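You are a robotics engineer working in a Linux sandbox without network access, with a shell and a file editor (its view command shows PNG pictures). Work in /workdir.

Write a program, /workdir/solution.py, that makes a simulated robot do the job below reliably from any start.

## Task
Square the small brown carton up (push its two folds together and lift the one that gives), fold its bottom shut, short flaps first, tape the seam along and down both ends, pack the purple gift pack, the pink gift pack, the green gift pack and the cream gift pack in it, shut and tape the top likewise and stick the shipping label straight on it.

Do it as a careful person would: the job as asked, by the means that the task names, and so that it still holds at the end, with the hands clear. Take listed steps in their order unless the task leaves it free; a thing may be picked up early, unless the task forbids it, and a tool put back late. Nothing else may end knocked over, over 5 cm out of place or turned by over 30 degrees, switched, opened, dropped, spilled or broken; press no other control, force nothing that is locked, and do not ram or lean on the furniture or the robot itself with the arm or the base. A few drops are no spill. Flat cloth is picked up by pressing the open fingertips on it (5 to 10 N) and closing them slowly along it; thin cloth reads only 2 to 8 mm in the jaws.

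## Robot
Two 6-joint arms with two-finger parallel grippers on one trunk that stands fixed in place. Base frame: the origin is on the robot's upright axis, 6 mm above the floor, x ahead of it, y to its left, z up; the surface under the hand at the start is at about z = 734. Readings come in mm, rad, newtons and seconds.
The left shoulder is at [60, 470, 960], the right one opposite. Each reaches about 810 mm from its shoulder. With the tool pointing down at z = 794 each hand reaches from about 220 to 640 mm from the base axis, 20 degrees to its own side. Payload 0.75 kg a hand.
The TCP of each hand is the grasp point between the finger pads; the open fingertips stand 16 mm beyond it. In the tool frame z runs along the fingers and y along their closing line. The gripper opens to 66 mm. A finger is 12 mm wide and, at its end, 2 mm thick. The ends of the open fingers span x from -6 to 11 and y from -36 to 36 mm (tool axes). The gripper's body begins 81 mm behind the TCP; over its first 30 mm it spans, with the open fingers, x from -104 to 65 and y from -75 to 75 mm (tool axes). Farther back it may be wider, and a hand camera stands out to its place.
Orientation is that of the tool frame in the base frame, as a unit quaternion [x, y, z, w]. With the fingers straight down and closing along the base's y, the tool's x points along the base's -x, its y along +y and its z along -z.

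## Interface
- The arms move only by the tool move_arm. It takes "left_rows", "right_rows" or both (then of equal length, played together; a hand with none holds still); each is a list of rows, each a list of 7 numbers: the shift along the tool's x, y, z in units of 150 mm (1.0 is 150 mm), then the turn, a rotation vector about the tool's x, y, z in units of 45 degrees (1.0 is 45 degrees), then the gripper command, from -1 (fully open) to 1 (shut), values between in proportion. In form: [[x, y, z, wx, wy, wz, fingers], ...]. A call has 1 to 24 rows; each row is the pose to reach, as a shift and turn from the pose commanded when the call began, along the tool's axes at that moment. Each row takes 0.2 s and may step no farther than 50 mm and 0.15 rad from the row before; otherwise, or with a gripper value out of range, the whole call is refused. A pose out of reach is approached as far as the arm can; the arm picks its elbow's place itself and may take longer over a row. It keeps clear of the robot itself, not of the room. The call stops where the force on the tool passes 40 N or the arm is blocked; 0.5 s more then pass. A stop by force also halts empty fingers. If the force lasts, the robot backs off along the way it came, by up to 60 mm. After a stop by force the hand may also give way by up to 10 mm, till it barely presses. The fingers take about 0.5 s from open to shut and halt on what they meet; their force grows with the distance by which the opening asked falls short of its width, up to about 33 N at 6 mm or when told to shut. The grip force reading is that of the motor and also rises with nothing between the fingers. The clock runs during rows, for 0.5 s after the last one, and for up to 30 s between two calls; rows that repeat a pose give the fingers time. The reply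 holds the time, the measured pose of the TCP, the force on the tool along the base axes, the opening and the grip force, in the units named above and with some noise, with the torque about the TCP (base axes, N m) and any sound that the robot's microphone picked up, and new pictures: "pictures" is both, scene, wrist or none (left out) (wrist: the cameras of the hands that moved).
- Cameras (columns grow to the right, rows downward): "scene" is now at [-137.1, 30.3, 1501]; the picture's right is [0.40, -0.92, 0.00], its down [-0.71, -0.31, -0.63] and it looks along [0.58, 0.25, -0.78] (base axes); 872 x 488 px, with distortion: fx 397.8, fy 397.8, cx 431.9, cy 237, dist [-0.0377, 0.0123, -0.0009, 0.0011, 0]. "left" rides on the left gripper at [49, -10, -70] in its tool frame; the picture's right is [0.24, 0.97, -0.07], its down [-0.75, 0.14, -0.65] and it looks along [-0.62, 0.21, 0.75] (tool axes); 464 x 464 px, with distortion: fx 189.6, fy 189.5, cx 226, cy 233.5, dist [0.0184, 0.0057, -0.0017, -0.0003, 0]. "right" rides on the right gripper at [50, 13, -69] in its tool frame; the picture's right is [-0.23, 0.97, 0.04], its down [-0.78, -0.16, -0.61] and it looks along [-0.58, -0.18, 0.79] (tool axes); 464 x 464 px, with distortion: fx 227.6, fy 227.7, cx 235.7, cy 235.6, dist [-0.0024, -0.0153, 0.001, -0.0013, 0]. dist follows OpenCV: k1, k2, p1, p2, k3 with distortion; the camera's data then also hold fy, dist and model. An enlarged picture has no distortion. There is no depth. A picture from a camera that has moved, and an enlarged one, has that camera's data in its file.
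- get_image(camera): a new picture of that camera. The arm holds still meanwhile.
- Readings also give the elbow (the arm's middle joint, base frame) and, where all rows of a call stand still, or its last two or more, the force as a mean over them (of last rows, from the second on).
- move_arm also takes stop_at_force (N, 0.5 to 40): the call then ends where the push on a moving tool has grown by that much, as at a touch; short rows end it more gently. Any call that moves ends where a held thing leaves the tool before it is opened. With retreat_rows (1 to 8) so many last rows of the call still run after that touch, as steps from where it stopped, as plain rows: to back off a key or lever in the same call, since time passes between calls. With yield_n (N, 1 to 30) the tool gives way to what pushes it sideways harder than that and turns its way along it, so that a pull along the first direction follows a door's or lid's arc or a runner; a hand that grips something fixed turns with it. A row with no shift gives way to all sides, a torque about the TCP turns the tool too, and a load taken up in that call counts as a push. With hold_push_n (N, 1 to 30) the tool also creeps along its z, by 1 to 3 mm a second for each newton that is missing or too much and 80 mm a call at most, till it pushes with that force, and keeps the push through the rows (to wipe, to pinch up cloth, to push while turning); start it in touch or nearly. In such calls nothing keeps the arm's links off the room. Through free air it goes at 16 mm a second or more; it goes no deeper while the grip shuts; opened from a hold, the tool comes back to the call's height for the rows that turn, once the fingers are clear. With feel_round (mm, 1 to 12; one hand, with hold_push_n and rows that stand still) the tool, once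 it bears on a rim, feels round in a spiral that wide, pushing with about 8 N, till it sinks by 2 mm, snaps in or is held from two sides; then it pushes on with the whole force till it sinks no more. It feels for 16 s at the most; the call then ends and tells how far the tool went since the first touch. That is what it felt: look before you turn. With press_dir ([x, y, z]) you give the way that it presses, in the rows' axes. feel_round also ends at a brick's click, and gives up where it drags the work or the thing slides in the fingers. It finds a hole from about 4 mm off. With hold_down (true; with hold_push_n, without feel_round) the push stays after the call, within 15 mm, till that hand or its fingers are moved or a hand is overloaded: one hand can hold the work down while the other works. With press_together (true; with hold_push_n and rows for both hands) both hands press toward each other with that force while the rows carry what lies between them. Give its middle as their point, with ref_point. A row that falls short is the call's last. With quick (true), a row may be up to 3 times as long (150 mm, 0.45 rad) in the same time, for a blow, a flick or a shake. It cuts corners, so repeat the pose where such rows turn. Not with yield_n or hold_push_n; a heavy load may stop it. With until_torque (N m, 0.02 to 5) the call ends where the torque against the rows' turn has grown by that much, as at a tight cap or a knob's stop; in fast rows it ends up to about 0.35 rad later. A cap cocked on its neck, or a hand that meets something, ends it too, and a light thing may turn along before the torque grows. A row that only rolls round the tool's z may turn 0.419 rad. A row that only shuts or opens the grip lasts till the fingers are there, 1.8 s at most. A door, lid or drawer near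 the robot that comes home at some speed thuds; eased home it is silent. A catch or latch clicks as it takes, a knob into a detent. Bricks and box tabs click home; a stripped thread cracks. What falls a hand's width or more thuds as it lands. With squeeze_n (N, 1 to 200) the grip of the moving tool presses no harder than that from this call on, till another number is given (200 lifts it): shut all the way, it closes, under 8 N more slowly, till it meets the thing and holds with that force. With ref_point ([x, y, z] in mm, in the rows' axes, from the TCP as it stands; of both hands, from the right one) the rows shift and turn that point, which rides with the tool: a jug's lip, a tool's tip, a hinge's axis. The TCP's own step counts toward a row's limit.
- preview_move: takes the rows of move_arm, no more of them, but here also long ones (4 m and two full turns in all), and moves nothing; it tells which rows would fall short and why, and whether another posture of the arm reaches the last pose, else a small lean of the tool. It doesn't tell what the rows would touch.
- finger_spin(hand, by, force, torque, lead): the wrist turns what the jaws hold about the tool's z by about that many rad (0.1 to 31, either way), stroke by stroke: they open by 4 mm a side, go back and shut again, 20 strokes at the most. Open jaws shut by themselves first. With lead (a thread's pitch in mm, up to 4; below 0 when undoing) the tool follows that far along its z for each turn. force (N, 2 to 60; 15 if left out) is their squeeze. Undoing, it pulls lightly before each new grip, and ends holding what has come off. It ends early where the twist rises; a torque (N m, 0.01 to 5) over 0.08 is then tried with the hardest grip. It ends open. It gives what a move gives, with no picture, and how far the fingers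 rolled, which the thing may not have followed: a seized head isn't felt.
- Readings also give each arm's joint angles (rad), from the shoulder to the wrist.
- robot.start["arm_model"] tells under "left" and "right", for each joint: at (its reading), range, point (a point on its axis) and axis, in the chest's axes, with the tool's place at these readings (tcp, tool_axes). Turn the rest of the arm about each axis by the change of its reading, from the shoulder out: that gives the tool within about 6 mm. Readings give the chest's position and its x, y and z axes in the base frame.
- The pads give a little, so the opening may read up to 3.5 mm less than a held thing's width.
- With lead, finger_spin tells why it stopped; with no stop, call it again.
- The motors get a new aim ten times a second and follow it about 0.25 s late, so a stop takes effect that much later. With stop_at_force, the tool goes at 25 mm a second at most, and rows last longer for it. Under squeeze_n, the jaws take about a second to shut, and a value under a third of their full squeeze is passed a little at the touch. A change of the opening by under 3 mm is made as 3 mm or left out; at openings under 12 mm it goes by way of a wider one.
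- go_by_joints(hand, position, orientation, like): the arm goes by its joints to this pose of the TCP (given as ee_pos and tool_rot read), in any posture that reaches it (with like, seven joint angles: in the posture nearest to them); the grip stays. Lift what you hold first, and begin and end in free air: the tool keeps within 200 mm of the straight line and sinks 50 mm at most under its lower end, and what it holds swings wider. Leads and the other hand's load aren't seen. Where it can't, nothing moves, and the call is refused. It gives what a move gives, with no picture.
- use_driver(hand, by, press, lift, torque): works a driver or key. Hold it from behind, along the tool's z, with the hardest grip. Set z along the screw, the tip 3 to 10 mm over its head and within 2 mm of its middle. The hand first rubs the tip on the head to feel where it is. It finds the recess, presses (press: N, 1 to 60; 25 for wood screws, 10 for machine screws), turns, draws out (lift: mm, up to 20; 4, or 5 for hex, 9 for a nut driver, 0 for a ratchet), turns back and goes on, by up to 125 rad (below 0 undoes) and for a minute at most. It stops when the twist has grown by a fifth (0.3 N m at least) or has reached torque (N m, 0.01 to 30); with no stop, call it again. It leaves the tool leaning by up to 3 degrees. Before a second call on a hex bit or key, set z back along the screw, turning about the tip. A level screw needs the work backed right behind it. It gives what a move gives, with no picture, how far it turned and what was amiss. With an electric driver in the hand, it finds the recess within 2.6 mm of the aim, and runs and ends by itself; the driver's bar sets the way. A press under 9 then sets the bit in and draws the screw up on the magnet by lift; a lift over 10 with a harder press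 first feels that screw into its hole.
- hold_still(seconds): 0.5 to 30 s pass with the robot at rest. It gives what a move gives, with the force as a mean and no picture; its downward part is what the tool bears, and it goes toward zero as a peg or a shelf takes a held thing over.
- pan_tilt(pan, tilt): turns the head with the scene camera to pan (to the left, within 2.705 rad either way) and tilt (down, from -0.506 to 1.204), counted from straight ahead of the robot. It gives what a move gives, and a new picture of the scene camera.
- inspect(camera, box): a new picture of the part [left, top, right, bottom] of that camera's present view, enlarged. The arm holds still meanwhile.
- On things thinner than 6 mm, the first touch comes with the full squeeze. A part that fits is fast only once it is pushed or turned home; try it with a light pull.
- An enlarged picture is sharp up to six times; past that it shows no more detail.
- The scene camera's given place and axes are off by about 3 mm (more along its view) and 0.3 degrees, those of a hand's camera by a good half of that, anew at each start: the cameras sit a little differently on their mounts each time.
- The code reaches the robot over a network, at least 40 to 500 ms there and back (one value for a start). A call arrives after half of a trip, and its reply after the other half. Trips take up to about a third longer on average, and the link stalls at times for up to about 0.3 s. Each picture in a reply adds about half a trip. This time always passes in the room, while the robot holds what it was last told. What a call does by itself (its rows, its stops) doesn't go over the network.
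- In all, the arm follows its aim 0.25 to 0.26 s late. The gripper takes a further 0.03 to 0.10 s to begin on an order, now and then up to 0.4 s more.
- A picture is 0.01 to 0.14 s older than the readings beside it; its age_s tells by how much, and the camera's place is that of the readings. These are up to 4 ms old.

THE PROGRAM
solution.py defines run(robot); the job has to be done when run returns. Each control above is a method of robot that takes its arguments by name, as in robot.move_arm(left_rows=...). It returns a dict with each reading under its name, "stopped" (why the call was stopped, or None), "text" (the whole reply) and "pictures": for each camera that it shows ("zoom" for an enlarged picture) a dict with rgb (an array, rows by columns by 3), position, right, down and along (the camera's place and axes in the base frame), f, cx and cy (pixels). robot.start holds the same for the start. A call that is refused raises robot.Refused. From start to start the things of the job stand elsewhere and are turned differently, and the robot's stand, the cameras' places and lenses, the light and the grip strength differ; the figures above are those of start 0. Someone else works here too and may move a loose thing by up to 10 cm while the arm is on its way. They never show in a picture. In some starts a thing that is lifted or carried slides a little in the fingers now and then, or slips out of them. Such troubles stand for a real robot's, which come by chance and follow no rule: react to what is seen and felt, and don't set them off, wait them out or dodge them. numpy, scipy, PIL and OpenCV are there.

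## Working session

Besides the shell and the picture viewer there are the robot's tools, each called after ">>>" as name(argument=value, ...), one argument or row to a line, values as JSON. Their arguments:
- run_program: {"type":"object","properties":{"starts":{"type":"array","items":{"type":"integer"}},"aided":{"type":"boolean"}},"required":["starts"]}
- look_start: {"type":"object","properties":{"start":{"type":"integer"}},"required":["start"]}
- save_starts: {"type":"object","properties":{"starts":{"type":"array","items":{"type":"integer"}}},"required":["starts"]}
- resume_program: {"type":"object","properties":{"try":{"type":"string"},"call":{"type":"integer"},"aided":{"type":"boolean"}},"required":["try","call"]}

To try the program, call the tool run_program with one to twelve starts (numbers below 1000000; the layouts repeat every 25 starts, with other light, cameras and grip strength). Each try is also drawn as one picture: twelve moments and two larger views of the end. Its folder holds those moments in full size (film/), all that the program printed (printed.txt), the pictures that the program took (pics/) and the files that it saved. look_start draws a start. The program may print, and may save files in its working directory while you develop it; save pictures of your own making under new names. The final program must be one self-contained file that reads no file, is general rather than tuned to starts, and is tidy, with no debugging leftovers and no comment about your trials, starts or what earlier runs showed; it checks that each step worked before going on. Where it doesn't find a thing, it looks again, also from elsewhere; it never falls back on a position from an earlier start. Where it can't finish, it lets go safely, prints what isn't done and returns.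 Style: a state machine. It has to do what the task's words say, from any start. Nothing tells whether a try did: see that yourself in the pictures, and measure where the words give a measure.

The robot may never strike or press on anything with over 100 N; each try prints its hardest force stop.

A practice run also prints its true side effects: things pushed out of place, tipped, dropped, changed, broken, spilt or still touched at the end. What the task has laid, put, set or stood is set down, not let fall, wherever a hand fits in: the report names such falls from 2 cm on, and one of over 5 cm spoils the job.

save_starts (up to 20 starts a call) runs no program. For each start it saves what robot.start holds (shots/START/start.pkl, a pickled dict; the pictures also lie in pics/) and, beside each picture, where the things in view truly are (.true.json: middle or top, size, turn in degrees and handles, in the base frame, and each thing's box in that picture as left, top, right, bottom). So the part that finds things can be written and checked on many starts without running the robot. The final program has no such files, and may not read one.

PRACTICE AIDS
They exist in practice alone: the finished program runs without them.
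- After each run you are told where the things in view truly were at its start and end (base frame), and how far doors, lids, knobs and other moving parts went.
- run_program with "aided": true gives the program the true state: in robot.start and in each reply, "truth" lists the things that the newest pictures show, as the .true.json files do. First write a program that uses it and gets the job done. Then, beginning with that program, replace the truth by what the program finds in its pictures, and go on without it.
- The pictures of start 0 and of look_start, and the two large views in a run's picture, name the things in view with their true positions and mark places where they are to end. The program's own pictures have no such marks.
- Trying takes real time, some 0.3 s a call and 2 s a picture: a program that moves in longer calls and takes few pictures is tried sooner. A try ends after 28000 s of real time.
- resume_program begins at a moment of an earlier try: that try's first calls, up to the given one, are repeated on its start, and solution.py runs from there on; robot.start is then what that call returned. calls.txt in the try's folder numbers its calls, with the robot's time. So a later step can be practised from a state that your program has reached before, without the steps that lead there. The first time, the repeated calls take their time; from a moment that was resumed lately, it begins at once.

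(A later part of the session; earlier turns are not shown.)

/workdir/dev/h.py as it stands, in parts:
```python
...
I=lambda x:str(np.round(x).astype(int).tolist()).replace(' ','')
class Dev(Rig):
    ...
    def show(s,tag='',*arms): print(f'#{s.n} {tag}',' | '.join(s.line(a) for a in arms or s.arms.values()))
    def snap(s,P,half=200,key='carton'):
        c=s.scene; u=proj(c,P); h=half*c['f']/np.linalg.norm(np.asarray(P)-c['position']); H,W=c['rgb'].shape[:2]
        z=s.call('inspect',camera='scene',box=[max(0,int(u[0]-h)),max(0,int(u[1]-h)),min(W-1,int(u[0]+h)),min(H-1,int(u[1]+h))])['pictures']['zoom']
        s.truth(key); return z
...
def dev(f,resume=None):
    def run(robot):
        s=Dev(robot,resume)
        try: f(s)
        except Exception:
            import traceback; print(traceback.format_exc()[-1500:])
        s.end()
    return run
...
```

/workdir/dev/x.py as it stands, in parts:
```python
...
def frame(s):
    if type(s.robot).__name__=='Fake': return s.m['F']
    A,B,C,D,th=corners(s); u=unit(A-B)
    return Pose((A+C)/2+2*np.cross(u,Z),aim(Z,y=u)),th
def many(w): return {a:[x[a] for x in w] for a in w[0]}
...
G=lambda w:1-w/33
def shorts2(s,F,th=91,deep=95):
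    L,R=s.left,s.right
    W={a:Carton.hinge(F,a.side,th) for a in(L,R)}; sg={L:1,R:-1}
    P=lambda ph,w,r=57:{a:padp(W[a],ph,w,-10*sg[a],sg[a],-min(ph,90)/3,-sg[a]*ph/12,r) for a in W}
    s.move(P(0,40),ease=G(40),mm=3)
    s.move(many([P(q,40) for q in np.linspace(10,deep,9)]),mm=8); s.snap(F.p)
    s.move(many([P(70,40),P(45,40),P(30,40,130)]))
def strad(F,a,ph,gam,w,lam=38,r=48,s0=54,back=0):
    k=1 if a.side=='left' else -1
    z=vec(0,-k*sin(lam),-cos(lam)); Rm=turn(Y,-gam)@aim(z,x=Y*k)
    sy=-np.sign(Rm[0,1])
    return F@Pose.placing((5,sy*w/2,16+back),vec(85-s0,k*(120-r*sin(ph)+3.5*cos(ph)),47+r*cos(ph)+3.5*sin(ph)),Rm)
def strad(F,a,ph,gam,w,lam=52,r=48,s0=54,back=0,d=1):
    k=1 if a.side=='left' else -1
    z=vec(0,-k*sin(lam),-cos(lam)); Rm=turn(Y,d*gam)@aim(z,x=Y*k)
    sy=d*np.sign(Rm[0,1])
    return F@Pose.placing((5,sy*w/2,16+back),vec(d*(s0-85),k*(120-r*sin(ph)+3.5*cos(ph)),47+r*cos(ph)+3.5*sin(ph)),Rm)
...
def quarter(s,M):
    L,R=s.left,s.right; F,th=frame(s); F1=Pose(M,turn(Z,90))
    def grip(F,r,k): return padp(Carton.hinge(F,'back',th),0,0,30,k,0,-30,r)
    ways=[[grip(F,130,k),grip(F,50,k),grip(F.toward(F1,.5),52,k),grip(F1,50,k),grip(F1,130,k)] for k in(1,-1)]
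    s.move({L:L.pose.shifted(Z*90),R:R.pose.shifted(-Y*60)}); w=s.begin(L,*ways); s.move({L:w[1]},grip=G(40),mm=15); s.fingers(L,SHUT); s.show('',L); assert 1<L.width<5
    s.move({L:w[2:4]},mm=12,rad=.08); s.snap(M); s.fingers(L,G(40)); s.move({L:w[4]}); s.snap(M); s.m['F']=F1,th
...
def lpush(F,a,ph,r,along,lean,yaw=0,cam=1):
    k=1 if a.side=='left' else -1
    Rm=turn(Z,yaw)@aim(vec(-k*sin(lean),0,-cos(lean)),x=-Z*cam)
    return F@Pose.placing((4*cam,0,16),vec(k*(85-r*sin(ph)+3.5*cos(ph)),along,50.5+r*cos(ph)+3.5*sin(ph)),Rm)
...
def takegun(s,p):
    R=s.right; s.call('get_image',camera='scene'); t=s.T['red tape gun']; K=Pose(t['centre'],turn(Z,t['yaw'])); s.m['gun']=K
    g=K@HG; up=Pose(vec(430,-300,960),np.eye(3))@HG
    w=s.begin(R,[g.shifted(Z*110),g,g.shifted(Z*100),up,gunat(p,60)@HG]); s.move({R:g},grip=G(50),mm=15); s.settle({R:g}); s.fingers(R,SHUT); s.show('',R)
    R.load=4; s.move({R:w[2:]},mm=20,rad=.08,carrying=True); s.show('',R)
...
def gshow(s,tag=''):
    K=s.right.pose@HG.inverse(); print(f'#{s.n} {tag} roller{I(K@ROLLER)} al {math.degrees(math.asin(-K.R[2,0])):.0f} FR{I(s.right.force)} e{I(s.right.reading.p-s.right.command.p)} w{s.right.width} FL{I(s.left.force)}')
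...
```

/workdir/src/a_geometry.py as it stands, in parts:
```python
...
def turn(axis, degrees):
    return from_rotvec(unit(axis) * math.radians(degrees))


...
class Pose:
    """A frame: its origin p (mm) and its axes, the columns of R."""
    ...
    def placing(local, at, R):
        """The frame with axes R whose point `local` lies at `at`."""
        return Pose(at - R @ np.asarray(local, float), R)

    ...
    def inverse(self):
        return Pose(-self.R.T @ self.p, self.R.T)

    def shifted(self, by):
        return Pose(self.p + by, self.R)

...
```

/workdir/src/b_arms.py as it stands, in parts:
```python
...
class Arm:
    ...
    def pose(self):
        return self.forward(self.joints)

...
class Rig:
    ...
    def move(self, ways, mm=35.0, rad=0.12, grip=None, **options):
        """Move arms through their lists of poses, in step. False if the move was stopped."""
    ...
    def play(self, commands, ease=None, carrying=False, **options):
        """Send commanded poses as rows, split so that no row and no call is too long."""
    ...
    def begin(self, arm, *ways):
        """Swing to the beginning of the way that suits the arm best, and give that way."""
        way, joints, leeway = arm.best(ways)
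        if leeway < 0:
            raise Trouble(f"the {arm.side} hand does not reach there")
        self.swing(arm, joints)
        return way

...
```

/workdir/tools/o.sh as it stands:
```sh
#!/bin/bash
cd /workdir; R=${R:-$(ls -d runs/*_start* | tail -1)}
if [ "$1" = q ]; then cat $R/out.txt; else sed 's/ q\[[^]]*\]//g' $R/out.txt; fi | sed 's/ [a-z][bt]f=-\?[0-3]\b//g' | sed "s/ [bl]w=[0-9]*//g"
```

View /workdir/v/a.png

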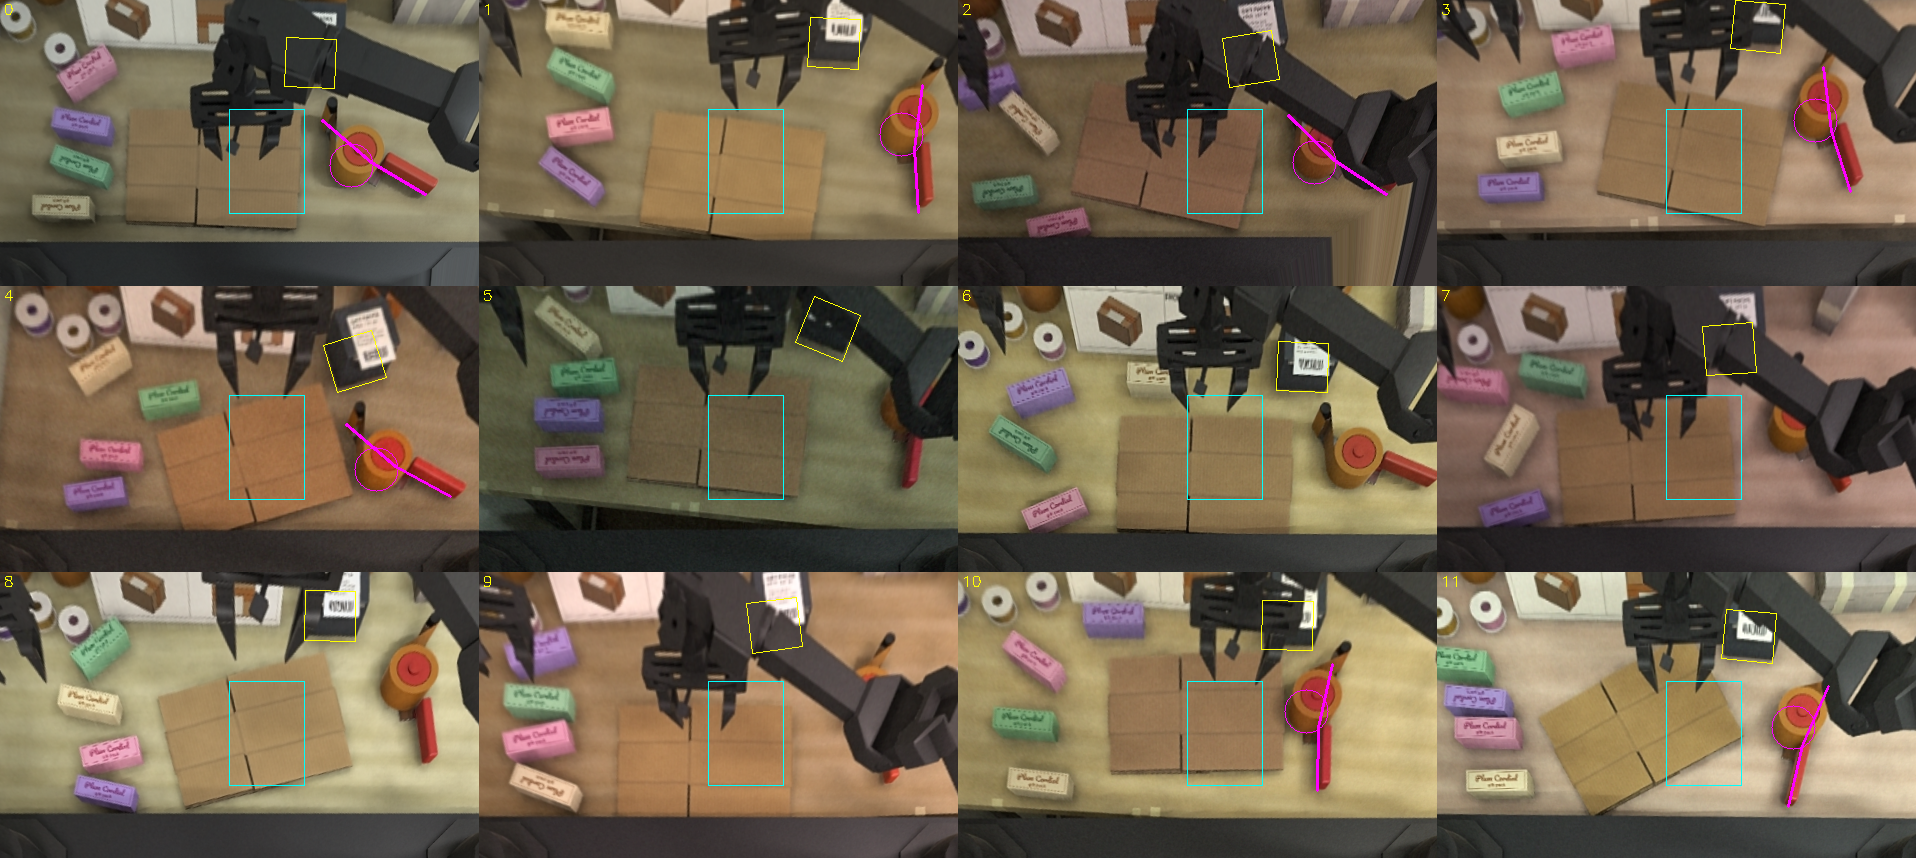

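```bash
cd /workdir && cat >> dev/x.py <<'E'
def strad2(F,a,ph,r,lam,zin=-4,rs=41,back=0):
    k=1 if a.side=='left' else -1; so,h=r*sin(ph)-3.5*cos(ph),r*cos(ph)+3.5*sin(ph)
    Rm=turn(Y,math.degrees(math.asin((h-zin)/66)))@aim(vec(0,-k*sin(lam),-cos(lam)),x=Y*k)
    return F@Pose.placing((5,-np.sign(Rm[0,1])*33,16+back),vec(so-85,k*(120-rs),50.5+h),Rm)
def trap(s):
    L,R=s.left,s.right; F,th=frame(s); M=F.p
    P=lambda *x,**k:{a:strad(F,a,*x,r=41,**k) for a in(L,R)}; Q=lambda *x,**k:{a:strad2(F,a,*x,**k) for a in(L,R)}
    s.move({L:L.pose.shifted(Y*80),R:R.pose.shifted(-Y*80)},grip=OPEN)
    for a in(L,R): s.begin(a,[P(30,0,66,back=90)[a],P(96,0,66)[a],P(96,48,30)[a]])
    s.move(P(35,0,66),mm=15)
    s.move(many([P(p,0,66) for p in(50,65,80,97)]),mm=6); s.show(); s.snap(M)
    s.move(many([P(97,g,66,52-g/4) for g in(16,32,48)]),mm=6,rad=.06); s.show(); s.snap(M)
    s.move(many([Q(30,46,41),Q(45,44,43)]),mm=4,rad=.06); s.show(); s.snap(M)
    s.move(many([Q(60,44,45,0),Q(75,46,45,2),Q(92,48,45,4)]),mm=4,rad=.06); s.show(); s.snap(M)
    s.move(many([Q(70,48,45,15),Q(45,48,45,30),Q(35,55,45,45),Q(35,55,45,45,back=90)]),mm=12); s.snap(M)
def longs(s):
    L,R=s.left,s.right; F,th=frame(s); M=F.p
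    PL=lambda ph,r=62,lean=None:lpush(F,L,ph,r,40,lean or 55,0,-1)
    PR=lambda ph,r=56:lpush(F,R,ph,r,40,50)
    s.move({L:L.pose.shifted(Y*100)},grip=OPEN)
    s.begin(L,[PL(0).shifted(Y*70+Z*40),PL(0),PL(90)]); s.begin(R,[PR(20).shifted(-Y*70+Z*30),PR(20),PR(90)])
    s.move({L:PL(-8),R:PR(35)},mm=15)
    s.move({L:[PL(2),PL(8),PL(14)],R:[PR(55),PR(75),PR(93)]},mm=6); s.show(); s.snap(M)
    s.move({L:[PL(25),PL(40),PL(55)]},mm=6); s.show(); s.snap(M)
    s.move({L:[PL(70),PL(82),PL(84,80,60),PL(86,100,65),PL(93,100,65)]},mm=6)
    s.play({L:[L.command]*6},hold_push_n=20,hold_down=True,press_dir=(L.command.R.T@-Z).tolist()); s.show()
    s.move({R:R.pose.shifted(Z*60-Y*120)}); s.snap(M)
E
sed -i 's/s.move({L:L.pose.shifted(Z\*90),R:R.pose.shifted(-Y\*60)})/s.move({L:L.pose.shifted(Z*90),R:R.pose.shifted(-Y*150)})/' dev/x.py
cat > solution.py <<'E'
import sys; sys.path.insert(0,'/workdir/dev')
from x import *
def f(s):
    L,R=s.left,s.right; M=vec(380,10,872); F=Pose(M)
    shorts2(s,F); s.snap(M); trap(s); M=vec(408,-55,872); quarter(s,M); longs(s)
run=dev(f,('037',56))
E
python3 tools/dry.py
```

```text
dry ok
```

>>> resume_program(
  try="037_start1",
  call=56,
  aided=true,
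)

```text
start 1: the program ran to its end; ended at 118 s after 20 calls; force stops 0; side effects: none; picture: runs/047_start1/film.png
truly, at the start (base frame, mm): small brown carton middle [378.0, 60.0, 737.0], turned -99.0 degrees; purple gift pack middle [364.0, 347.0, 752.0], turned -127.0 degrees; small brown carton inside top [334.0, 67.0, 824.0], turned -99.0 degrees; pink gift pack middle [479.0, 327.0, 752.0], turned -82.0 degrees; green gift pack middle [597.0, 325.0, 752.0], turned -115.0 degrees; cream gift pack middle [710.0, 328.0, 752.0], turned -96.0 degrees; shipping label middle [672.0, -265.0, 811.0], turned -93.0 degrees; small brown carton back wall middle [352.0, -108.0, 747.0], turned to 178.0 degrees (shut 90.0, open 0.0); small brown carton back bottom flap middle [260.0, -94.0, 747.0], turned to 0.0 degrees (shut 90.0, open 0.0); small brown carton back top flap middle [445.0, -122.0, 747.0], turned to 0.0 degrees (shut 90.0, open 0.0); small brown carton left wall middle [383.0, 95.0, 744.0], turned to 2.0 degrees (shut 90.0, open 0.0); small brown carton front bottom flap middle [285.0, 74.0, 737.0], turned to 0.0 degrees (shut 90.0, open 0.0); small brown carton front top flap middle [471.0, 46.0, 737.0], turned to 0.0 degrees (shut 90.0, open 0.0); small brown carton left bottom flap middle [294.0, 108.0, 744.0], turned to 0.0 degrees (shut 90.0, open 0.0); small brown carton left top flap middle [472.0, 81.0, 744.0], turned to 0.0 degrees (shut 90.0, open 0.0); red tape gun middle [443.0, -438.0, 765.0], turned 4.0 degrees
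truly, at the end (base frame, mm): small brown carton middle [338.0, 14.0, 872.0], turned -88.0 degrees; purple gift pack middle [364.0, 347.0, 752.0], turned -127.0 degrees; small brown carton inside top [424.0, 17.0, 917.0], turned -88.0 degrees; pink gift pack middle [479.0, 327.0, 752.0], turned -82.0 degrees; green gift pack middle [597.0, 325.0, 752.0], turned -115.0 degrees; cream gift pack middle [710.0, 328.0, 752.0], turned -96.0 degrees; shipping label middle [672.0, -265.0, 811.0], turned -93.0 degrees; small brown carton left bottom flap middle [421.0, 97.0, 931.0], turned to 73.1 degrees (shut 90.0, open 0.0); small brown carton front bottom flap middle [343.0, 15.0, 966.0], turned to 7.0 degrees (shut 90.0, open 0.0); small brown carton right bottom flap middle [427.0, -65.0, 935.0], turned to 67.9 degrees (shut 90.0, open 0.0); small brown carton right wall middle [429.0, -105.0, 872.0], turned to 89.6 degrees (shut 90.0, open 0.0); small brown carton left wall middle [420.0, 139.0, 872.0], turned to 89.6 degrees (shut 90.0, open 0.0); small brown carton back bottom flap middle [512.0, 20.0, 966.0], turned to -1.1 degrees (shut 90.0, open 0.0); small brown carton right top flap middle [429.0, -105.0, 782.0], turned to 0.1 degrees (shut 90.0, open 0.0); red tape gun middle [443.0, -438.0, 765.0], turned 4.0 degrees; small brown carton back wall middle [511.0, 20.0, 872.0], turned to 90.4 degrees (shut 90.0, open 0.0)
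truly, parts that move: small brown carton back wall turns from 90 (shut) to 0 (open) degrees: 178 at the start, 88.2 to 178 on the way, 90.4 at the end; small brown carton back bottom flap turns from 90 (shut) to 0 (open) degrees: 0 at the start, -1.1 to 0 on the way, -1.1 at the end; small brown carton back top flap turns from 90 (shut) to 0 (open) degrees: 0 at the start, 0 to 0 on the way, 0 at the end; small brown carton left wall turns from 90 (shut) to 0 (open) degrees: 2 at the start, 2 to 91.8 on the way, 89.6 at the end; small brown carton front bottom flap turns from 90 (shut) to 0 (open) degrees: 0 at the start, -0.8 to 24.5 on the way, 7 at the end; small brown carton front top flap turns from 90 (shut) to 0 (open) degrees: 0 at the start, -0.2 to 0 on the way, -0.2 at the end; small brown carton left bottom flap turns from 90 (shut) to 0 (open) degrees: 0 at the start, 0 to 91.6 on the way, 73.1 at the end; small brown carton left top flap turns from 90 (shut) to 0 (open) degrees: 0 at the start, 0 to 0 on the way, -0 at the end
```

```bash
cd /workdir && tools/o.sh
```

```text
#59 TRUTH [ [292,14,872] yaw -89.0 tilt 90] lbf=90 rbf=95 rw=88
#61 TRUTH [ [291,14,872] yaw -89.0 tilt 90] lbf=49 rbf=48 rw=87
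#66  l p[313,97,934] e[1,0,3] F[1,0,6] w65.9 | r p[317,-77,935] e[2,1,5] F[0,0,7] w65.9
#67 TRUTH [ [294,16,872] yaw -89.0 tilt 90] lbf=90 rbf=94 rw=88
#68  l p[337,94,955] e[0,-1,0] F[-4,2,4] w65.9 | r p[336,-75,953] e[-4,0,-3] F[-7,-3,4] w65.9
#69 TRUTH [ [297,15,872] yaw -88.0 tilt 90] fbf=24 lbf=92 rbf=97 rw=88
#70  l p[355,95,954] e[-1,-1,-11] F[4,-3,4] w65.9 | r p[358,-74,953] e[-1,2,-13] F[5,4,3] w65.5
#71 TRUTH [ [325,15,872] yaw -88.0 tilt 90] fbf=14 lbf=88 rbf=91 rw=88
#72  l p[371,97,940] e[0,2,-16] F[5,-4,0] w65.9 | r p[373,-75,943] e[-1,0,-15] F[5,4,1] w65.9
#73 TRUTH [ [341,15,872] yaw -88.0 tilt 90] fbf=9 lbf=83 rbf=81 rw=88
#75 TRUTH [ [338,14,872] yaw -88.0 tilt 90] fbf=7 lbf=73 rbf=68 rw=90
Traceback (most recent call last):
  File "/workdir/dev/h.py", line 55, in run
    try: f(s)
         ~^^^
  File "solution.py", line 5, in f
    shorts2(s,F); s.snap(M); trap(s); M=vec(408,-55,872); quarter(s,M); longs(s)
                                                          ~~~~~~~^^^^^
  File "/workdir/dev/x.py", line 243, in quarter
    s.move({L:L.pose.shifted(Z*90),R:R.pose.shifted(-Y*150)}); w=s.begin(L,*ways); s.move({L:w[1]},grip=G(40),mm=15); s.fingers(L,SHUT); s.show('',L); assert 1<L.width<5
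                                                                 ~~~~~~~^^^^^^^^^
  File "/workdir/src/b_arms.py", line 215, in begin
    raise Trouble(f"the {arm.side} hand does not reach there")
h.Trouble: the left hand does not reach there
```

```bash
cd /workdir
cat >> dev/x.py <<'E'
def trap(s):
    L,R=s.left,s.right; F,th=frame(s); M=F.p
    P=lambda *x,**k:{a:strad(F,a,*x,r=44,s0=56,**k) for a in(L,R)}
    s.move({L:L.pose.shifted(Y*80),R:R.pose.shifted(-Y*80)},grip=OPEN)
    for a in(L,R): s.begin(a,[P(30,0,66,back=90)[a],P(96,0,66)[a],P(96,48,30)[a]])
    s.move(P(35,0,66),mm=15)
    s.move(many([P(p,0,66) for p in(50,65,80,97,108)]),mm=6); s.show(); s.snap(M)
    s.move(many([P(108,g,66,52-g/12) for g in(18,36,54)]),mm=6,rad=.06); s.show(); s.snap(M)
    s.move(P(108,54,40,47.5),ease=G(40),mm=2,rad=.06); s.show(); s.snap(M)
    s.move(P(108,54,16,47.5),ease=G(16),mm=2,rad=.06); s.show(); s.snap(M)
    s.move(P(95,42,66,50),ease=OPEN,mm=5,rad=.06); s.snap(M)
    s.move(many([P(76,36,66),P(76,36,66,back=100)]),mm=12); s.snap(M)
E
python3 tools/dry.py
```

```text
dry ok
```

>>> resume_program(
  try="037_start1",
  call=56,
  aided=true,
)

```text
start 1: the program ran to its end; ended at 160 s after 42 calls; force stops 1, the hardest at 40 N; side effects: order carton back bottom is still touched; picture: runs/048_start1/film.png
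truly, at the start (base frame, mm): small brown carton middle [378.0, 60.0, 737.0], turned -99.0 degrees; purple gift pack middle [364.0, 347.0, 752.0], turned -127.0 degrees; small brown carton inside top [334.0, 67.0, 824.0], turned -99.0 degrees; pink gift pack middle [479.0, 327.0, 752.0], turned -82.0 degrees; green gift pack middle [597.0, 325.0, 752.0], turned -115.0 degrees; cream gift pack middle [710.0, 328.0, 752.0], turned -96.0 degrees; shipping label middle [672.0, -265.0, 811.0], turned -93.0 degrees; small brown carton back wall middle [352.0, -108.0, 747.0], turned to 178.0 degrees (shut 90.0, open 0.0); small brown carton back bottom flap middle [260.0, -94.0, 747.0], turned to 0.0 degrees (shut 90.0, open 0.0); small brown carton back top flap middle [445.0, -122.0, 747.0], turned to 0.0 degrees (shut 90.0, open 0.0); small brown carton left wall middle [383.0, 95.0, 744.0], turned to 2.0 degrees (shut 90.0, open 0.0); small brown carton front bottom flap middle [285.0, 74.0, 737.0], turned to 0.0 degrees (shut 90.0, open 0.0); small brown carton front top flap middle [471.0, 46.0, 737.0], turned to 0.0 degrees (shut 90.0, open 0.0); small brown carton left bottom flap middle [294.0, 108.0, 744.0], turned to 0.0 degrees (shut 90.0, open 0.0); small brown carton left top flap middle [472.0, 81.0, 744.0], turned to 0.0 degrees (shut 90.0, open 0.0); red tape gun middle [443.0, -438.0, 765.0], turned 4.0 degrees
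truly, at the end (base frame, mm): small brown carton middle [410.0, -153.0, 872.0], turned 1.0 degrees; purple gift pack middle [364.0, 347.0, 752.0], turned -127.0 degrees; small brown carton inside top [408.0, -66.0, 917.0], turned 1.0 degrees; pink gift pack middle [479.0, 327.0, 752.0], turned -82.0 degrees; green gift pack middle [597.0, 325.0, 752.0], turned -115.0 degrees; cream gift pack middle [710.0, 328.0, 752.0], turned -96.0 degrees; shipping label middle [672.0, -265.0, 811.0], turned -93.0 degrees; small brown carton left bottom flap middle [329.0, -68.0, 919.0], turned to 90.0 degrees (shut 90.0, open 0.0); small brown carton back bottom flap middle [407.0, -23.0, 922.0], turned to 90.3 degrees (shut 90.0, open 0.0); small brown carton front bottom flap middle [409.0, -128.0, 957.0], turned to 35.8 degrees (shut 90.0, open 0.0); small brown carton left wall middle [286.0, -69.0, 872.0], turned to 89.8 degrees (shut 90.0, open 0.0); small brown carton back wall middle [406.0, 21.0, 872.0], turned to 90.2 degrees (shut 90.0, open 0.0); small brown carton right bottom flap middle [487.0, -64.0, 919.0], turned to 90.0 degrees (shut 90.0, open 0.0); small brown carton left top flap middle [286.0, -69.0, 782.0], turned to -0.0 degrees (shut 90.0, open 0.0); small brown carton right wall middle [530.0, -63.0, 872.0], turned to 89.8 degrees (shut 90.0, open 0.0); small brown carton front top flap middle [410.0, -148.0, 778.0], turned to 5.9 degrees (shut 90.0, open 0.0)
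truly, parts that move: small brown carton back wall turns from 90 (shut) to 0 (open) degrees: 178 at the start, 88.2 to 178 on the way, 90.2 at the end; small brown carton back bottom flap turns from 90 (shut) to 0 (open) degrees: 0 at the start, -4.3 to 90.3 on the way, 90.3 at the end; small brown carton back top flap turns from 90 (shut) to 0 (open) degrees: 0 at the start, 0 to 3.6 on the way, 0.6 at the end; small brown carton left wall turns from 90 (shut) to 0 (open) degrees: 2 at the start, 2 to 91.8 on the way, 89.8 at the end; small brown carton front bottom flap turns from 90 (shut) to 0 (open) degrees: 0 at the start, -0.8 to 70.1 on the way, 35.8 at the end; small brown carton front top flap turns from 90 (shut) to 0 (open) degrees: 0 at the start, -3.1 to 5.9 on the way, 5.9 at the end; small brown carton left bottom flap turns from 90 (shut) to 0 (open) degrees: 0 at the start, 0 to 98.1 on the way, 90 at the end; small brown carton left top flap turns from 90 (shut) to 0 (open) degrees: 0 at the start, 0 to 0 on the way, -0 at the end
```

```bash
cd /workdir && tools/o.sh
```

```text
#59 TRUTH [ [292,14,872] yaw -89.0 tilt 90] lbf=90 rbf=95 rw=88
#61 TRUTH [ [291,14,872] yaw -89.0 tilt 90] lbf=49 rbf=48 rw=87
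#66  l p[315,95,927] e[-1,-1,5] F[0,-1,6] w65.9 | r p[318,-75,927] e[0,3,5] F[1,2,7] w65.9
#67 TRUTH [ [294,15,872] yaw -89.0 tilt 90] lbf=98 rbf=105 rw=88
#68  l p[345,95,958] e[2,0,11] F[-2,4,15] w64.4 | r p[344,-75,958] e[-1,-1,11] F[-9,-7,14] w65.1
#69 TRUTH [ [300,15,872] yaw -89.0 tilt 90] fbf=27 lbf=98 rbf=98 rw=88
#70  l p[353,96,948] e[4,1,13] F[-2,6,18] w38.5 | r p[354,-74,948] e[0,0,14] F[-8,-7,17] w38.9
#71 TRUTH [ [304,15,872] yaw -89.0 tilt 90] fbf=44 lbf=89 rbf=88 rw=88
#72  l p[357,95,938] e[3,1,14] F[-2,7,18] w14.8 | r p[360,-73,938] e[0,1,15] F[-9,-8,15] w15.2
#73 TRUTH [ [308,15,871] yaw -89.0 tilt 90] bbf=-4 fbf=70 lbf=89 rbf=88 rw=88
#75 TRUTH [ [306,15,872] yaw -89.0 tilt 90] fbf=36 lbf=93 rbf=95 rw=88
#77 TRUTH [ [306,15,872] yaw -89.0 tilt 90] fbf=34 lbf=88 rbf=83 rw=88
#81  l p[479,50,981] e[1,1,-28] F[9,-8,2] w2.6
#83 TRUTH [ [401,-142,873] yaw 0.0 tilt 90] fbf=34 lbf=88 rbf=82 rw=88
#86 TRUTH [ [401,-142,872] yaw 0.0 tilt 90] fbf=34 lbf=88 rbf=82 rw=88
#91   !! ['stopped in row 8 (right hand): the force on the tool passed its limit at 40 N (the readings are from after the stop); the commanded pose is now the measured one']
#91  l p[380,55,992] e[0,0,0] F[1,2,0] w65.9 | r p[372,-110,982] e[0,0,0] F[-1,-2,1] w65.9
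#92 TRUTH [ [408,-132,872] yaw 0.0 tilt 90] bbf=6 fbf=38 lbf=88 rbf=84 rw=88
#93  l p[366,-8,987] e[1,3,9] F[-3,8,4] w65.9 | r p[374,-113,980] e[2,-3,-1] F[0,-4,1] w65.9
#94 TRUTH [ [410,-144,872] yaw 1.0 tilt 90] bbf=43 fbf=46 ftf=4 lbf=87 rbf=87 rw=90
#96  l p[365,-64,927] e[1,-6,-4] F[-2,3,14] w65.9 | r p[373,-112,981] e[1,-2,-1] F[1,-4,0] w65.9
#98 TRUTH [ [410,-153,872] yaw 1.0 tilt 90] bbf=90 fbf=36 ftf=6 lbf=90 rbf=90 rw=90
```

```bash
cd /workdir
cat >> dev/x.py <<'E'
def strad2(F,a,ph,gam,w,r=44,lam=48,rs=42,back=0,slid=12):
    k=1 if a.side=='left' else -1; so,h=r*sin(ph)-3.5*cos(ph),r*cos(ph)+3.5*sin(ph)
    Rm=turn(Y,gam)@aim(vec(0,-k*sin(lam),-cos(lam)),x=Y*k)
    return F@Pose.placing((5,-np.sign(Rm[0,1])*w/2,16+back),vec(so-85+slid,k*(120-rs),50.5+h),Rm)
def trap(s):
    L,R=s.left,s.right; F,th=frame(s); M=F.p
    P=lambda *x,**k:{a:strad(F,a,*x,r=44,s0=56,**k) for a in(L,R)}; Q=lambda *x,**k:{a:strad2(F,a,*x,**k) for a in(L,R)}
    s.move({L:L.pose.shifted(Y*80),R:R.pose.shifted(-Y*80)},grip=OPEN)
    for a in(L,R): s.begin(a,[P(30,0,66,back=90)[a],P(96,0,66)[a],P(96,48,30)[a]])
    s.move(P(35,0,66),mm=15)
    s.move(many([P(p,0,66) for p in(50,65,80,97,108)]),mm=6)
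    s.move(many([P(108,g,66,52-g/12) for g in(18,36,54)]),mm=6,rad=.06)
    s.move(P(108,54,18,47.5),ease=G(18),mm=2,rad=.06); s.show(); s.snap(M)
    print([I(F.inverse()@(a.pose@(5,k*9,16))+vec(85,0,-50.5)) for a,k in((L,1),(L,-1),(R,1),(R,-1))])
    s.move(Q(72,36,34),ease=G(34),mm=3,rad=.07); s.show(); s.snap(M)
    s.move(Q(76,10,66),ease=OPEN,mm=3,rad=.07); s.show(); s.snap(M)
    s.move(Q(100,-4,66),mm=3,rad=.07); s.show(); s.snap(M)
    s.move(many([Q(70,0,66),Q(45,5,66),Q(30,5,66,55),Q(30,5,66,55,back=90)]),mm=12); s.snap(M)
E
python3 tools/dry.py
```

```text
dry ok
```

>>> resume_program(
  try="037_start1",
  call=56,
  aided=true,
)

```text
start 1: the program ran to its end; ended at 124 s after 22 calls; force stops 0; side effects: none; picture: runs/049_start1/film.png
truly, at the start (base frame, mm): small brown carton middle [378.0, 60.0, 737.0], turned -99.0 degrees; purple gift pack middle [364.0, 347.0, 752.0], turned -127.0 degrees; small brown carton inside top [334.0, 67.0, 824.0], turned -99.0 degrees; pink gift pack middle [479.0, 327.0, 752.0], turned -82.0 degrees; green gift pack middle [597.0, 325.0, 752.0], turned -115.0 degrees; cream gift pack middle [710.0, 328.0, 752.0], turned -96.0 degrees; shipping label middle [672.0, -265.0, 811.0], turned -93.0 degrees; small brown carton back wall middle [352.0, -108.0, 747.0], turned to 178.0 degrees (shut 90.0, open 0.0); small brown carton back bottom flap middle [260.0, -94.0, 747.0], turned to 0.0 degrees (shut 90.0, open 0.0); small brown carton back top flap middle [445.0, -122.0, 747.0], turned to 0.0 degrees (shut 90.0, open 0.0); small brown carton left wall middle [383.0, 95.0, 744.0], turned to 2.0 degrees (shut 90.0, open 0.0); small brown carton front bottom flap middle [285.0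, 74.0, 737.0], turned to 0.0 degrees (shut 90.0, open 0.0); small brown carton front top flap middle [471.0, 46.0, 737.0], turned to 0.0 degrees (shut 90.0, open 0.0); small brown carton left bottom flap middle [294.0, 108.0, 744.0], turned to 0.0 degrees (shut 90.0, open 0.0); small brown carton left top flap middle [472.0, 81.0, 744.0], turned to 0.0 degrees (shut 90.0, open 0.0); red tape gun middle [443.0, -438.0, 765.0], turned 4.0 degrees
truly, at the end (base frame, mm): small brown carton middle [346.0, 16.0, 872.0], turned -88.0 degrees; purple gift pack middle [364.0, 347.0, 752.0], turned -127.0 degrees; small brown carton inside top [433.0, 19.0, 917.0], turned -88.0 degrees; pink gift pack middle [479.0, 327.0, 752.0], turned -82.0 degrees; green gift pack middle [597.0, 325.0, 752.0], turned -115.0 degrees; cream gift pack middle [710.0, 328.0, 752.0], turned -96.0 degrees; shipping label middle [672.0, -265.0, 811.0], turned -93.0 degrees; small brown carton front bottom flap middle [369.0, 17.0, 959.0], turned to 32.4 degrees (shut 90.0, open 0.0); small brown carton left bottom flap middle [429.0, 95.0, 920.0], turned to 88.5 degrees (shut 90.0, open 0.0); small brown carton right wall middle [438.0, -106.0, 872.0], turned to 87.7 degrees (shut 90.0, open 0.0); small brown carton right bottom flap middle [438.0, -63.0, 925.0], turned to 82.1 degrees (shut 90.0, open 0.0); small brown carton left wall middle [429.0, 138.0, 872.0], turned to 87.7 degrees (shut 90.0, open 0.0); small brown carton back bottom flap middle [521.0, 16.0, 966.0], turned to -1.3 degrees (shut 90.0, open 0.0); red tape gun middle [443.0, -438.0, 765.0], turned 4.0 degrees; small brown carton right top flap middle [437.0, -106.0, 782.0], turned to 0.1 degrees (shut 90.0, open 0.0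); small brown carton back wall middle [520.0, 16.0, 872.0], turned to 92.3 degrees (shut 90.0, open 0.0)
truly, parts that move: small brown carton back wall turns from 90 (shut) to 0 (open) degrees: 178 at the start, 88.2 to 178 on the way, 92.3 at the end; small brown carton back bottom flap turns from 90 (shut) to 0 (open) degrees: 0 at the start, -5.5 to 0 on the way, -1.3 at the end; small brown carton back top flap turns from 90 (shut) to 0 (open) degrees: 0 at the start, 0 to 0 on the way, 0 at the end; small brown carton left wall turns from 90 (shut) to 0 (open) degrees: 2 at the start, 2 to 91.8 on the way, 87.7 at the end; small brown carton front bottom flap turns from 90 (shut) to 0 (open) degrees: 0 at the start, -0.8 to 67.6 on the way, 32.4 at the end; small brown carton front top flap turns from 90 (shut) to 0 (open) degrees: 0 at the start, -0.3 to 0 on the way, -0.3 at the end; small brown carton left bottom flap turns from 90 (shut) to 0 (open) degrees: 0 at the start, 0 to 98 on the way, 88.5 at the end; small brown carton left top flap turns from 90 (shut) to 0 (open) degrees: 0 at the start, 0 to 0 on the way, -0 at the end
```

```bash
cd /workdir && tools/o.sh
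```

```text
#59 TRUTH [ [292,14,872] yaw -89.0 tilt 90] lbf=90 rbf=95 rw=88
#61 TRUTH [ [291,14,872] yaw -89.0 tilt 90] lbf=49 rbf=48 rw=87
#68  l p[357,96,939] e[1,0,13] F[-6,7,19] w16.6 | r p[360,-74,939] e[0,1,14] F[-4,-5,15] w18.5
#69 TRUTH [ [305,16,872] yaw -89.0 tilt 90] bbf=-6 fbf=67 lbf=89 rbf=88 rw=88
['[60,77,1]', '[49,77,15]', '[48,-76,15]', '[59,-75,1]']
#70  l p[366,96,942] e[-1,0,-13] F[5,-4,1] w34.0 | r p[368,-73,948] e[-1,3,-10] F[5,3,4] w34.0
#71 TRUTH [ [322,17,872] yaw -90.0 tilt 90] fbf=47 lbf=91 rbf=86 rw=88
#72  l p[379,98,945] e[0,1,-15] F[5,-4,-1] w65.9 | r p[382,-73,951] e[-1,2,-11] F[5,4,3] w65.9
#73 TRUTH [ [334,17,872] yaw -89.0 tilt 90] fbf=37 lbf=89 rbf=83 rw=88
#74  l p[379,97,939] e[0,1,-12] F[3,0,3] w65.9 | r p[382,-74,942] e[0,1,-11] F[4,3,5] w65.5
#75 TRUTH [ [348,16,872] yaw -88.0 tilt 90] fbf=32 lbf=88 rbf=82 rw=88
#77 TRUTH [ [346,16,872] yaw -88.0 tilt 90] fbf=32 lbf=88 rbf=82 rw=88
Traceback (most recent call last):
  File "/workdir/dev/h.py", line 55, in run
    try: f(s)
         ~^^^
  File "solution.py", line 5, in f
    shorts2(s,F); s.snap(M); trap(s); M=vec(408,-55,872); quarter(s,M); longs(s)
                                                          ~~~~~~~^^^^^
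  File "/workdir/dev/x.py", line 243, in quarter
    s.move({L:L.pose.shifted(Z*90),R:R.pose.shifted(-Y*150)}); w=s.begin(L,*ways); s.move({L:w[1]},grip=G(40),mm=15); s.fingers(L,SHUT); s.show('',L); assert 1<L.width<5
                                                                 ~~~~~~~^^^^^^^^^
  File "/workdir/src/b_arms.py", line 215, in begin
    raise Trouble(f"the {arm.side} hand does not reach there")
h.Trouble: the left hand does not reach there
```

```bash
cd /workdir && cat >> dev/x.py <<'E'
def longs(s):
    L,R=s.left,s.right; F,th=frame(s); M=F.p
    PL=lambda ph,r=66,lean=None:lpush(F,L,ph,r,35,lean or 55,0,-1)
    PR=lambda ph,r=66:lpush(F,R,ph,r,35,50)
    s.move({L:L.pose.shifted(Y*100)},grip=OPEN)
    s.begin(L,[PL(0).shifted(Y*70+Z*40),PL(0),PL(90)]); s.begin(R,[PR(20).shifted(-Y*70+Z*30),PR(20),PR(90)])
    s.move({L:PL(-8),R:PR(30)},mm=15)
    for l,r in((15,34),(32,36),(42,42),(52,52),(65,65)):
        assert s.move({L:PL(l),R:PR(r)},mm=4); s.show(); s.snap(M)
    s.move({L:[PL(72),PL(80)],R:[PR(80,60),PR(96,52)]},mm=6)
    s.move({L:[PL(84,80,60),PL(86,100,65),PL(93,100,65)]},mm=6)
    s.play({L:[L.command]*6},hold_push_n=20,hold_down=True,press_dir=(L.command.R.T@-Z).tolist()); s.show()
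    s.move({R:R.pose.shifted(Z*60-Y*120)}); s.snap(M)
E
cat > solution.py <<'E'
import sys; sys.path.insert(0,'/workdir/dev')
from x import *
def f(s):
    longs(s); takegun(s,vec(520,-200,980)); gshow(s); s.snap(vec(408,-55,872))
run=dev(f,('048',86))
E
python3 tools/dry.py
```

```text
dry ok
```

>>> resume_program(
  try="048_start1",
  call=86,
  aided=true,
)

```text
start 1: the program ran to its end; ended at 182 s after 26 calls; force stops 0; side effects: order gun is still touched; order carton back top is still touched; picture: runs/050_start1/film.png
truly, at the start (base frame, mm): small brown carton middle [378.0, 60.0, 737.0], turned -99.0 degrees; purple gift pack middle [364.0, 347.0, 752.0], turned -127.0 degrees; small brown carton inside top [334.0, 67.0, 824.0], turned -99.0 degrees; pink gift pack middle [479.0, 327.0, 752.0], turned -82.0 degrees; green gift pack middle [597.0, 325.0, 752.0], turned -115.0 degrees; cream gift pack middle [710.0, 328.0, 752.0], turned -96.0 degrees; shipping label middle [672.0, -265.0, 811.0], turned -93.0 degrees; small brown carton back wall middle [352.0, -108.0, 747.0], turned to 178.0 degrees (shut 90.0, open 0.0); small brown carton back bottom flap middle [260.0, -94.0, 747.0], turned to 0.0 degrees (shut 90.0, open 0.0); small brown carton back top flap middle [445.0, -122.0, 747.0], turned to 0.0 degrees (shut 90.0, open 0.0); small brown carton left wall middle [383.0, 95.0, 744.0], turned to 2.0 degrees (shut 90.0, open 0.0); small brown carton front bottom flap middle [285.0, 74.0, 737.0], turned to 0.0 degrees (shut 90.0, open 0.0); small brown carton front top flap middle [471.0, 46.0, 737.0], turned to 0.0 degrees (shut 90.0, open 0.0); small brown carton left bottom flap middle [294.0, 108.0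, 744.0], turned to 0.0 degrees (shut 90.0, open 0.0); small brown carton left top flap middle [472.0, 81.0, 744.0], turned to 0.0 degrees (shut 90.0, open 0.0); red tape gun middle [443.0, -438.0, 765.0], turned 4.0 degrees
truly, at the end (base frame, mm): small brown carton middle [384.0, -222.0, 926.0], turned 1.0 degrees; purple gift pack middle [364.0, 347.0, 752.0], turned -127.0 degrees; small brown carton inside top [402.0, -182.0, 1013.0], turned 1.0 degrees; pink gift pack middle [479.0, 327.0, 752.0], turned -82.0 degrees; green gift pack middle [597.0, 325.0, 752.0], turned -115.0 degrees; cream gift pack middle [710.0, 328.0, 752.0], turned -96.0 degrees; shipping label middle [672.0, -265.0, 811.0], turned -93.0 degrees; red tape gun middle [493.0, -208.0, 1121.0], turned -27.0 degrees; small brown carton back bottom flap middle [422.0, -144.0, 1104.0], turned to -1.7 degrees (shut 90.0, open 0.0); small brown carton back top flap middle [387.0, -44.0, 953.0], turned to 23.6 degrees (shut 90.0, open 0.0); small brown carton front top flap middle [367.0, -163.0, 855.0], turned to 1.1 degrees (shut 90.0, open 0.0); small brown carton left top flap middle [260.0, -100.0, 937.0], turned to -0.0 degrees (shut 90.0, open 0.0); small brown carton right top flap middle [497.0, -96.0, 885.0], turned to 1.1 degrees (shut 90.0, open 0.0); small brown carton right bottom flap middle [482.0, -188.0, 1005.0], turned to 77.6 degrees (shut 90.0, open 0.0); small brown carton back wall middle [405.0, -86.0, 1032.0], turned to 90.2 degrees (shut 90.0, open 0.0); small brown carton front bottom flap middle [401.0, -273.0, 1002.0], turned to 11.9 degrees (shut 90.0, open 0.0)
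truly, parts that move: small brown carton back wall turns from 90 (shut) to 0 (open) degrees: 178 at the start, 88.2 to 178 on the way, 90.2 at the end; small brown carton back bottom flap turns from 90 (shut) to 0 (open) degrees: 0 at the start, -11.4 to 16.5 on the way, -1.7 at the end; small brown carton back top flap turns from 90 (shut) to 0 (open) degrees: 0 at the start, -2.8 to 35.8 on the way, 23.6 at the end; small brown carton left wall turns from 90 (shut) to 0 (open) degrees: 2 at the start, 2 to 91.8 on the way, 89.6 at the end; small brown carton front bottom flap turns from 90 (shut) to 0 (open) degrees: 0 at the start, -0.8 to 77.2 on the way, 11.9 at the end; small brown carton front top flap turns from 90 (shut) to 0 (open) degrees: 0 at the start, -0.2 to 3.3 on the way, 1.1 at the end; small brown carton left bottom flap turns from 90 (shut) to 0 (open) degrees: 0 at the start, 0 to 98.1 on the way, 80.3 at the end; small brown carton left top flap turns from 90 (shut) to 0 (open) degrees: 0 at the start, -0.1 to 0 on the way, -0 at the end
```

```bash
cd /workdir && tools/o.sh
```

```text
#91  l p[382,39,994] e[11,15,-9] F[-5,20,2] w65.9 | r p[371,-120,992] e[0,-8,-6] F[-6,-16,4] w65.9
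#92 TRUTH [ [402,-144,872] yaw 0.0 tilt 90] bbf=9 fbf=34 lbf=88 rbf=83 rw=88
#93  l p[371,11,990] e[2,7,-7] F[-4,10,2] w65.9 | r p[370,-114,990] e[-1,-6,-7] F[-4,-6,0] w65.9
#94 TRUTH [ [401,-162,872] yaw 0.0 tilt 90] bbf=16 fbf=49 lbf=88 rbf=86 rw=89
#95  l p[367,-3,983] e[-2,2,-8] F[-4,5,1] w65.9 | r p[368,-105,987] e[-3,-2,-6] F[-5,-4,0] w65.9
#96 TRUTH [ [401,-182,871] yaw 0.0 tilt 83] bbf=5 fbf=38 lbf=88 rbf=85 rw=89
#97  l p[370,-9,975] e[0,4,-8] F[-4,6,0] w65.9 | r p[369,-100,981] e[-3,-3,-3] F[-3,-3,2] w65.9
#98 TRUTH [ [405,-190,871] yaw 4.0 tilt 84] bbf=5 fbf=45 lbf=88 rbf=86 rw=89
#99  l p[370,-17,962] e[0,5,-8] F[-4,8,1] w65.9 | r p[370,-92,968] e[-1,-4,-3] F[-3,-4,3] w65.9
#100 TRUTH [ [415,-207,872] yaw 11.0 tilt 90] bbf=6 fbf=53 lbf=88 rbf=87 rw=89
#103  l p[371,-56,892] e[2,2,-39] F[2,0,2] w65.9 | r p[373,-100,936] e[2,-2,2] F[2,0,8] w65.9
#105 TRUTH [ [410,-300,872] yaw 0.0 tilt 90] bbf=5 fbf=39 lbf=88 rbf=84 rw=88
#108   !! ['the right wrist leant on something, up to 11 N']
#109  r p[407,-460,768] e[-1,0,-1] F[2,1,9] w21.8
#111  r p[457,-205,1146] e[9,0,-26] F[9,0,-4] w21.8
#111  roller[519,-201,976] al 61 FR[9,0,-4] e[9,0,-26] w21.8 FL[-2,3,0]
#112 TRUTH [ [384,-222,926] yaw 1.0 tilt 52] btf=24 fbf=12 rbf=78
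```

```bash
cd /workdir
cat >> dev/x.py <<'E'
def trap(s):
    L,R=s.left,s.right; F,th=frame(s); M=F.p
    P=lambda *x,**k:{a:strad(F,a,*x,r=44,s0=56,**k) for a in(L,R)}
    s.move({L:L.pose.shifted(Y*80),R:R.pose.shifted(-Y*80)},grip=OPEN)
    for a in(L,R): s.begin(a,[P(30,0,66,back=90)[a],P(96,0,66)[a],P(96,48,30)[a]])
    s.move(P(35,0,66),mm=15)
    s.move(many([P(p,0,66) for p in(50,65,80,97,108)]),mm=6)
    s.move(many([P(108,g,66,52-g/12) for g in(18,36,54)]),mm=6,rad=.06)
    s.move(P(108,54,16,47.5),ease=G(16),mm=2,rad=.06); s.show(); s.snap(M)
    s.move(P(95,42,66,50),ease=OPEN,mm=5,rad=.06)
    s.move(many([P(76,36,66),P(76,36,66,back=100)]),mm=12); s.snap(M)
def bear(s,a,n=20,rows=6): s.play({a:[a.command]*rows},hold_push_n=n,hold_down=True,press_dir=(a.command.R.T@-Z).tolist())
def flap(s,n): return [t['now'] for t in s.new if t['name'].endswith(n+' flap')][0]
def longs(s,end='bottom'):
    L,R=s.left,s.right; F,th=frame(s); M=F.p
    PL=lambda ph,r=66,lean=None:lpush(F,L,ph,r,35,lean or 55,0,-1)
    PR=lambda ph,r=66:lpush(F,R,ph,r,35,50)
    s.move({L:L.pose.shifted(Y*100)},grip=OPEN)
    s.begin(L,[PL(0).shifted(Y*70),PL(0),PL(90)]); s.begin(R,[PR(20).shifted(-Y*70+Z*30),PR(20),PR(90)])
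    s.move({L:[PL(0,-14,62).shifted(Y*15),PL(0,-14,62)],R:[PR(20),PR(30)]},mm=15)
    assert s.move({R:[PR(45),PR(60),PR(75,60),PR(94,50)]},mm=5); bear(s,R); s.show(); s.snap(M); assert flap(s,'front '+end)>85
    s.move({L:[PL(0,0).shifted(Y*10),PL(-8,70)]},mm=15)
    assert s.move({L:[PL(15,70),PL(30,70),PL(45,70)]},mm=5); s.show(); s.snap(M); assert flap(s,'back '+end)>25
    s.move({L:[PL(60,70),PL(78,70),PL(84,80,60),PL(86,100,65),PL(93,100,65)]},mm=6); bear(s,L); s.show()
    s.move({R:R.pose.shifted(Z*60-Y*120)}); s.snap(M); assert flap(s,'front '+end)>85
E
python3 tools/dry.py
```

```text
Traceback (most recent call last):
  File "/workdir/dev/h.py", line 55, in run
    try: f(s)
         ~^^^
  File "solution.py", line 4, in f
    longs(s); takegun(s,vec(520,-200,980)); gshow(s); s.snap(vec(408,-55,872))
    ~~~~~^^^
  File "/workdir/dev/x.py", line 356, in longs
    assert s.move({R:[PR(45),PR(60),PR(75,60),PR(94,50)]},mm=5); bear(s,R); s.show(); s.snap(M); assert flap(s,'front '+end)>85
                                                                                                        ^^^^^^^^^^^^^^^^^^^^^^^
AssertionError
```

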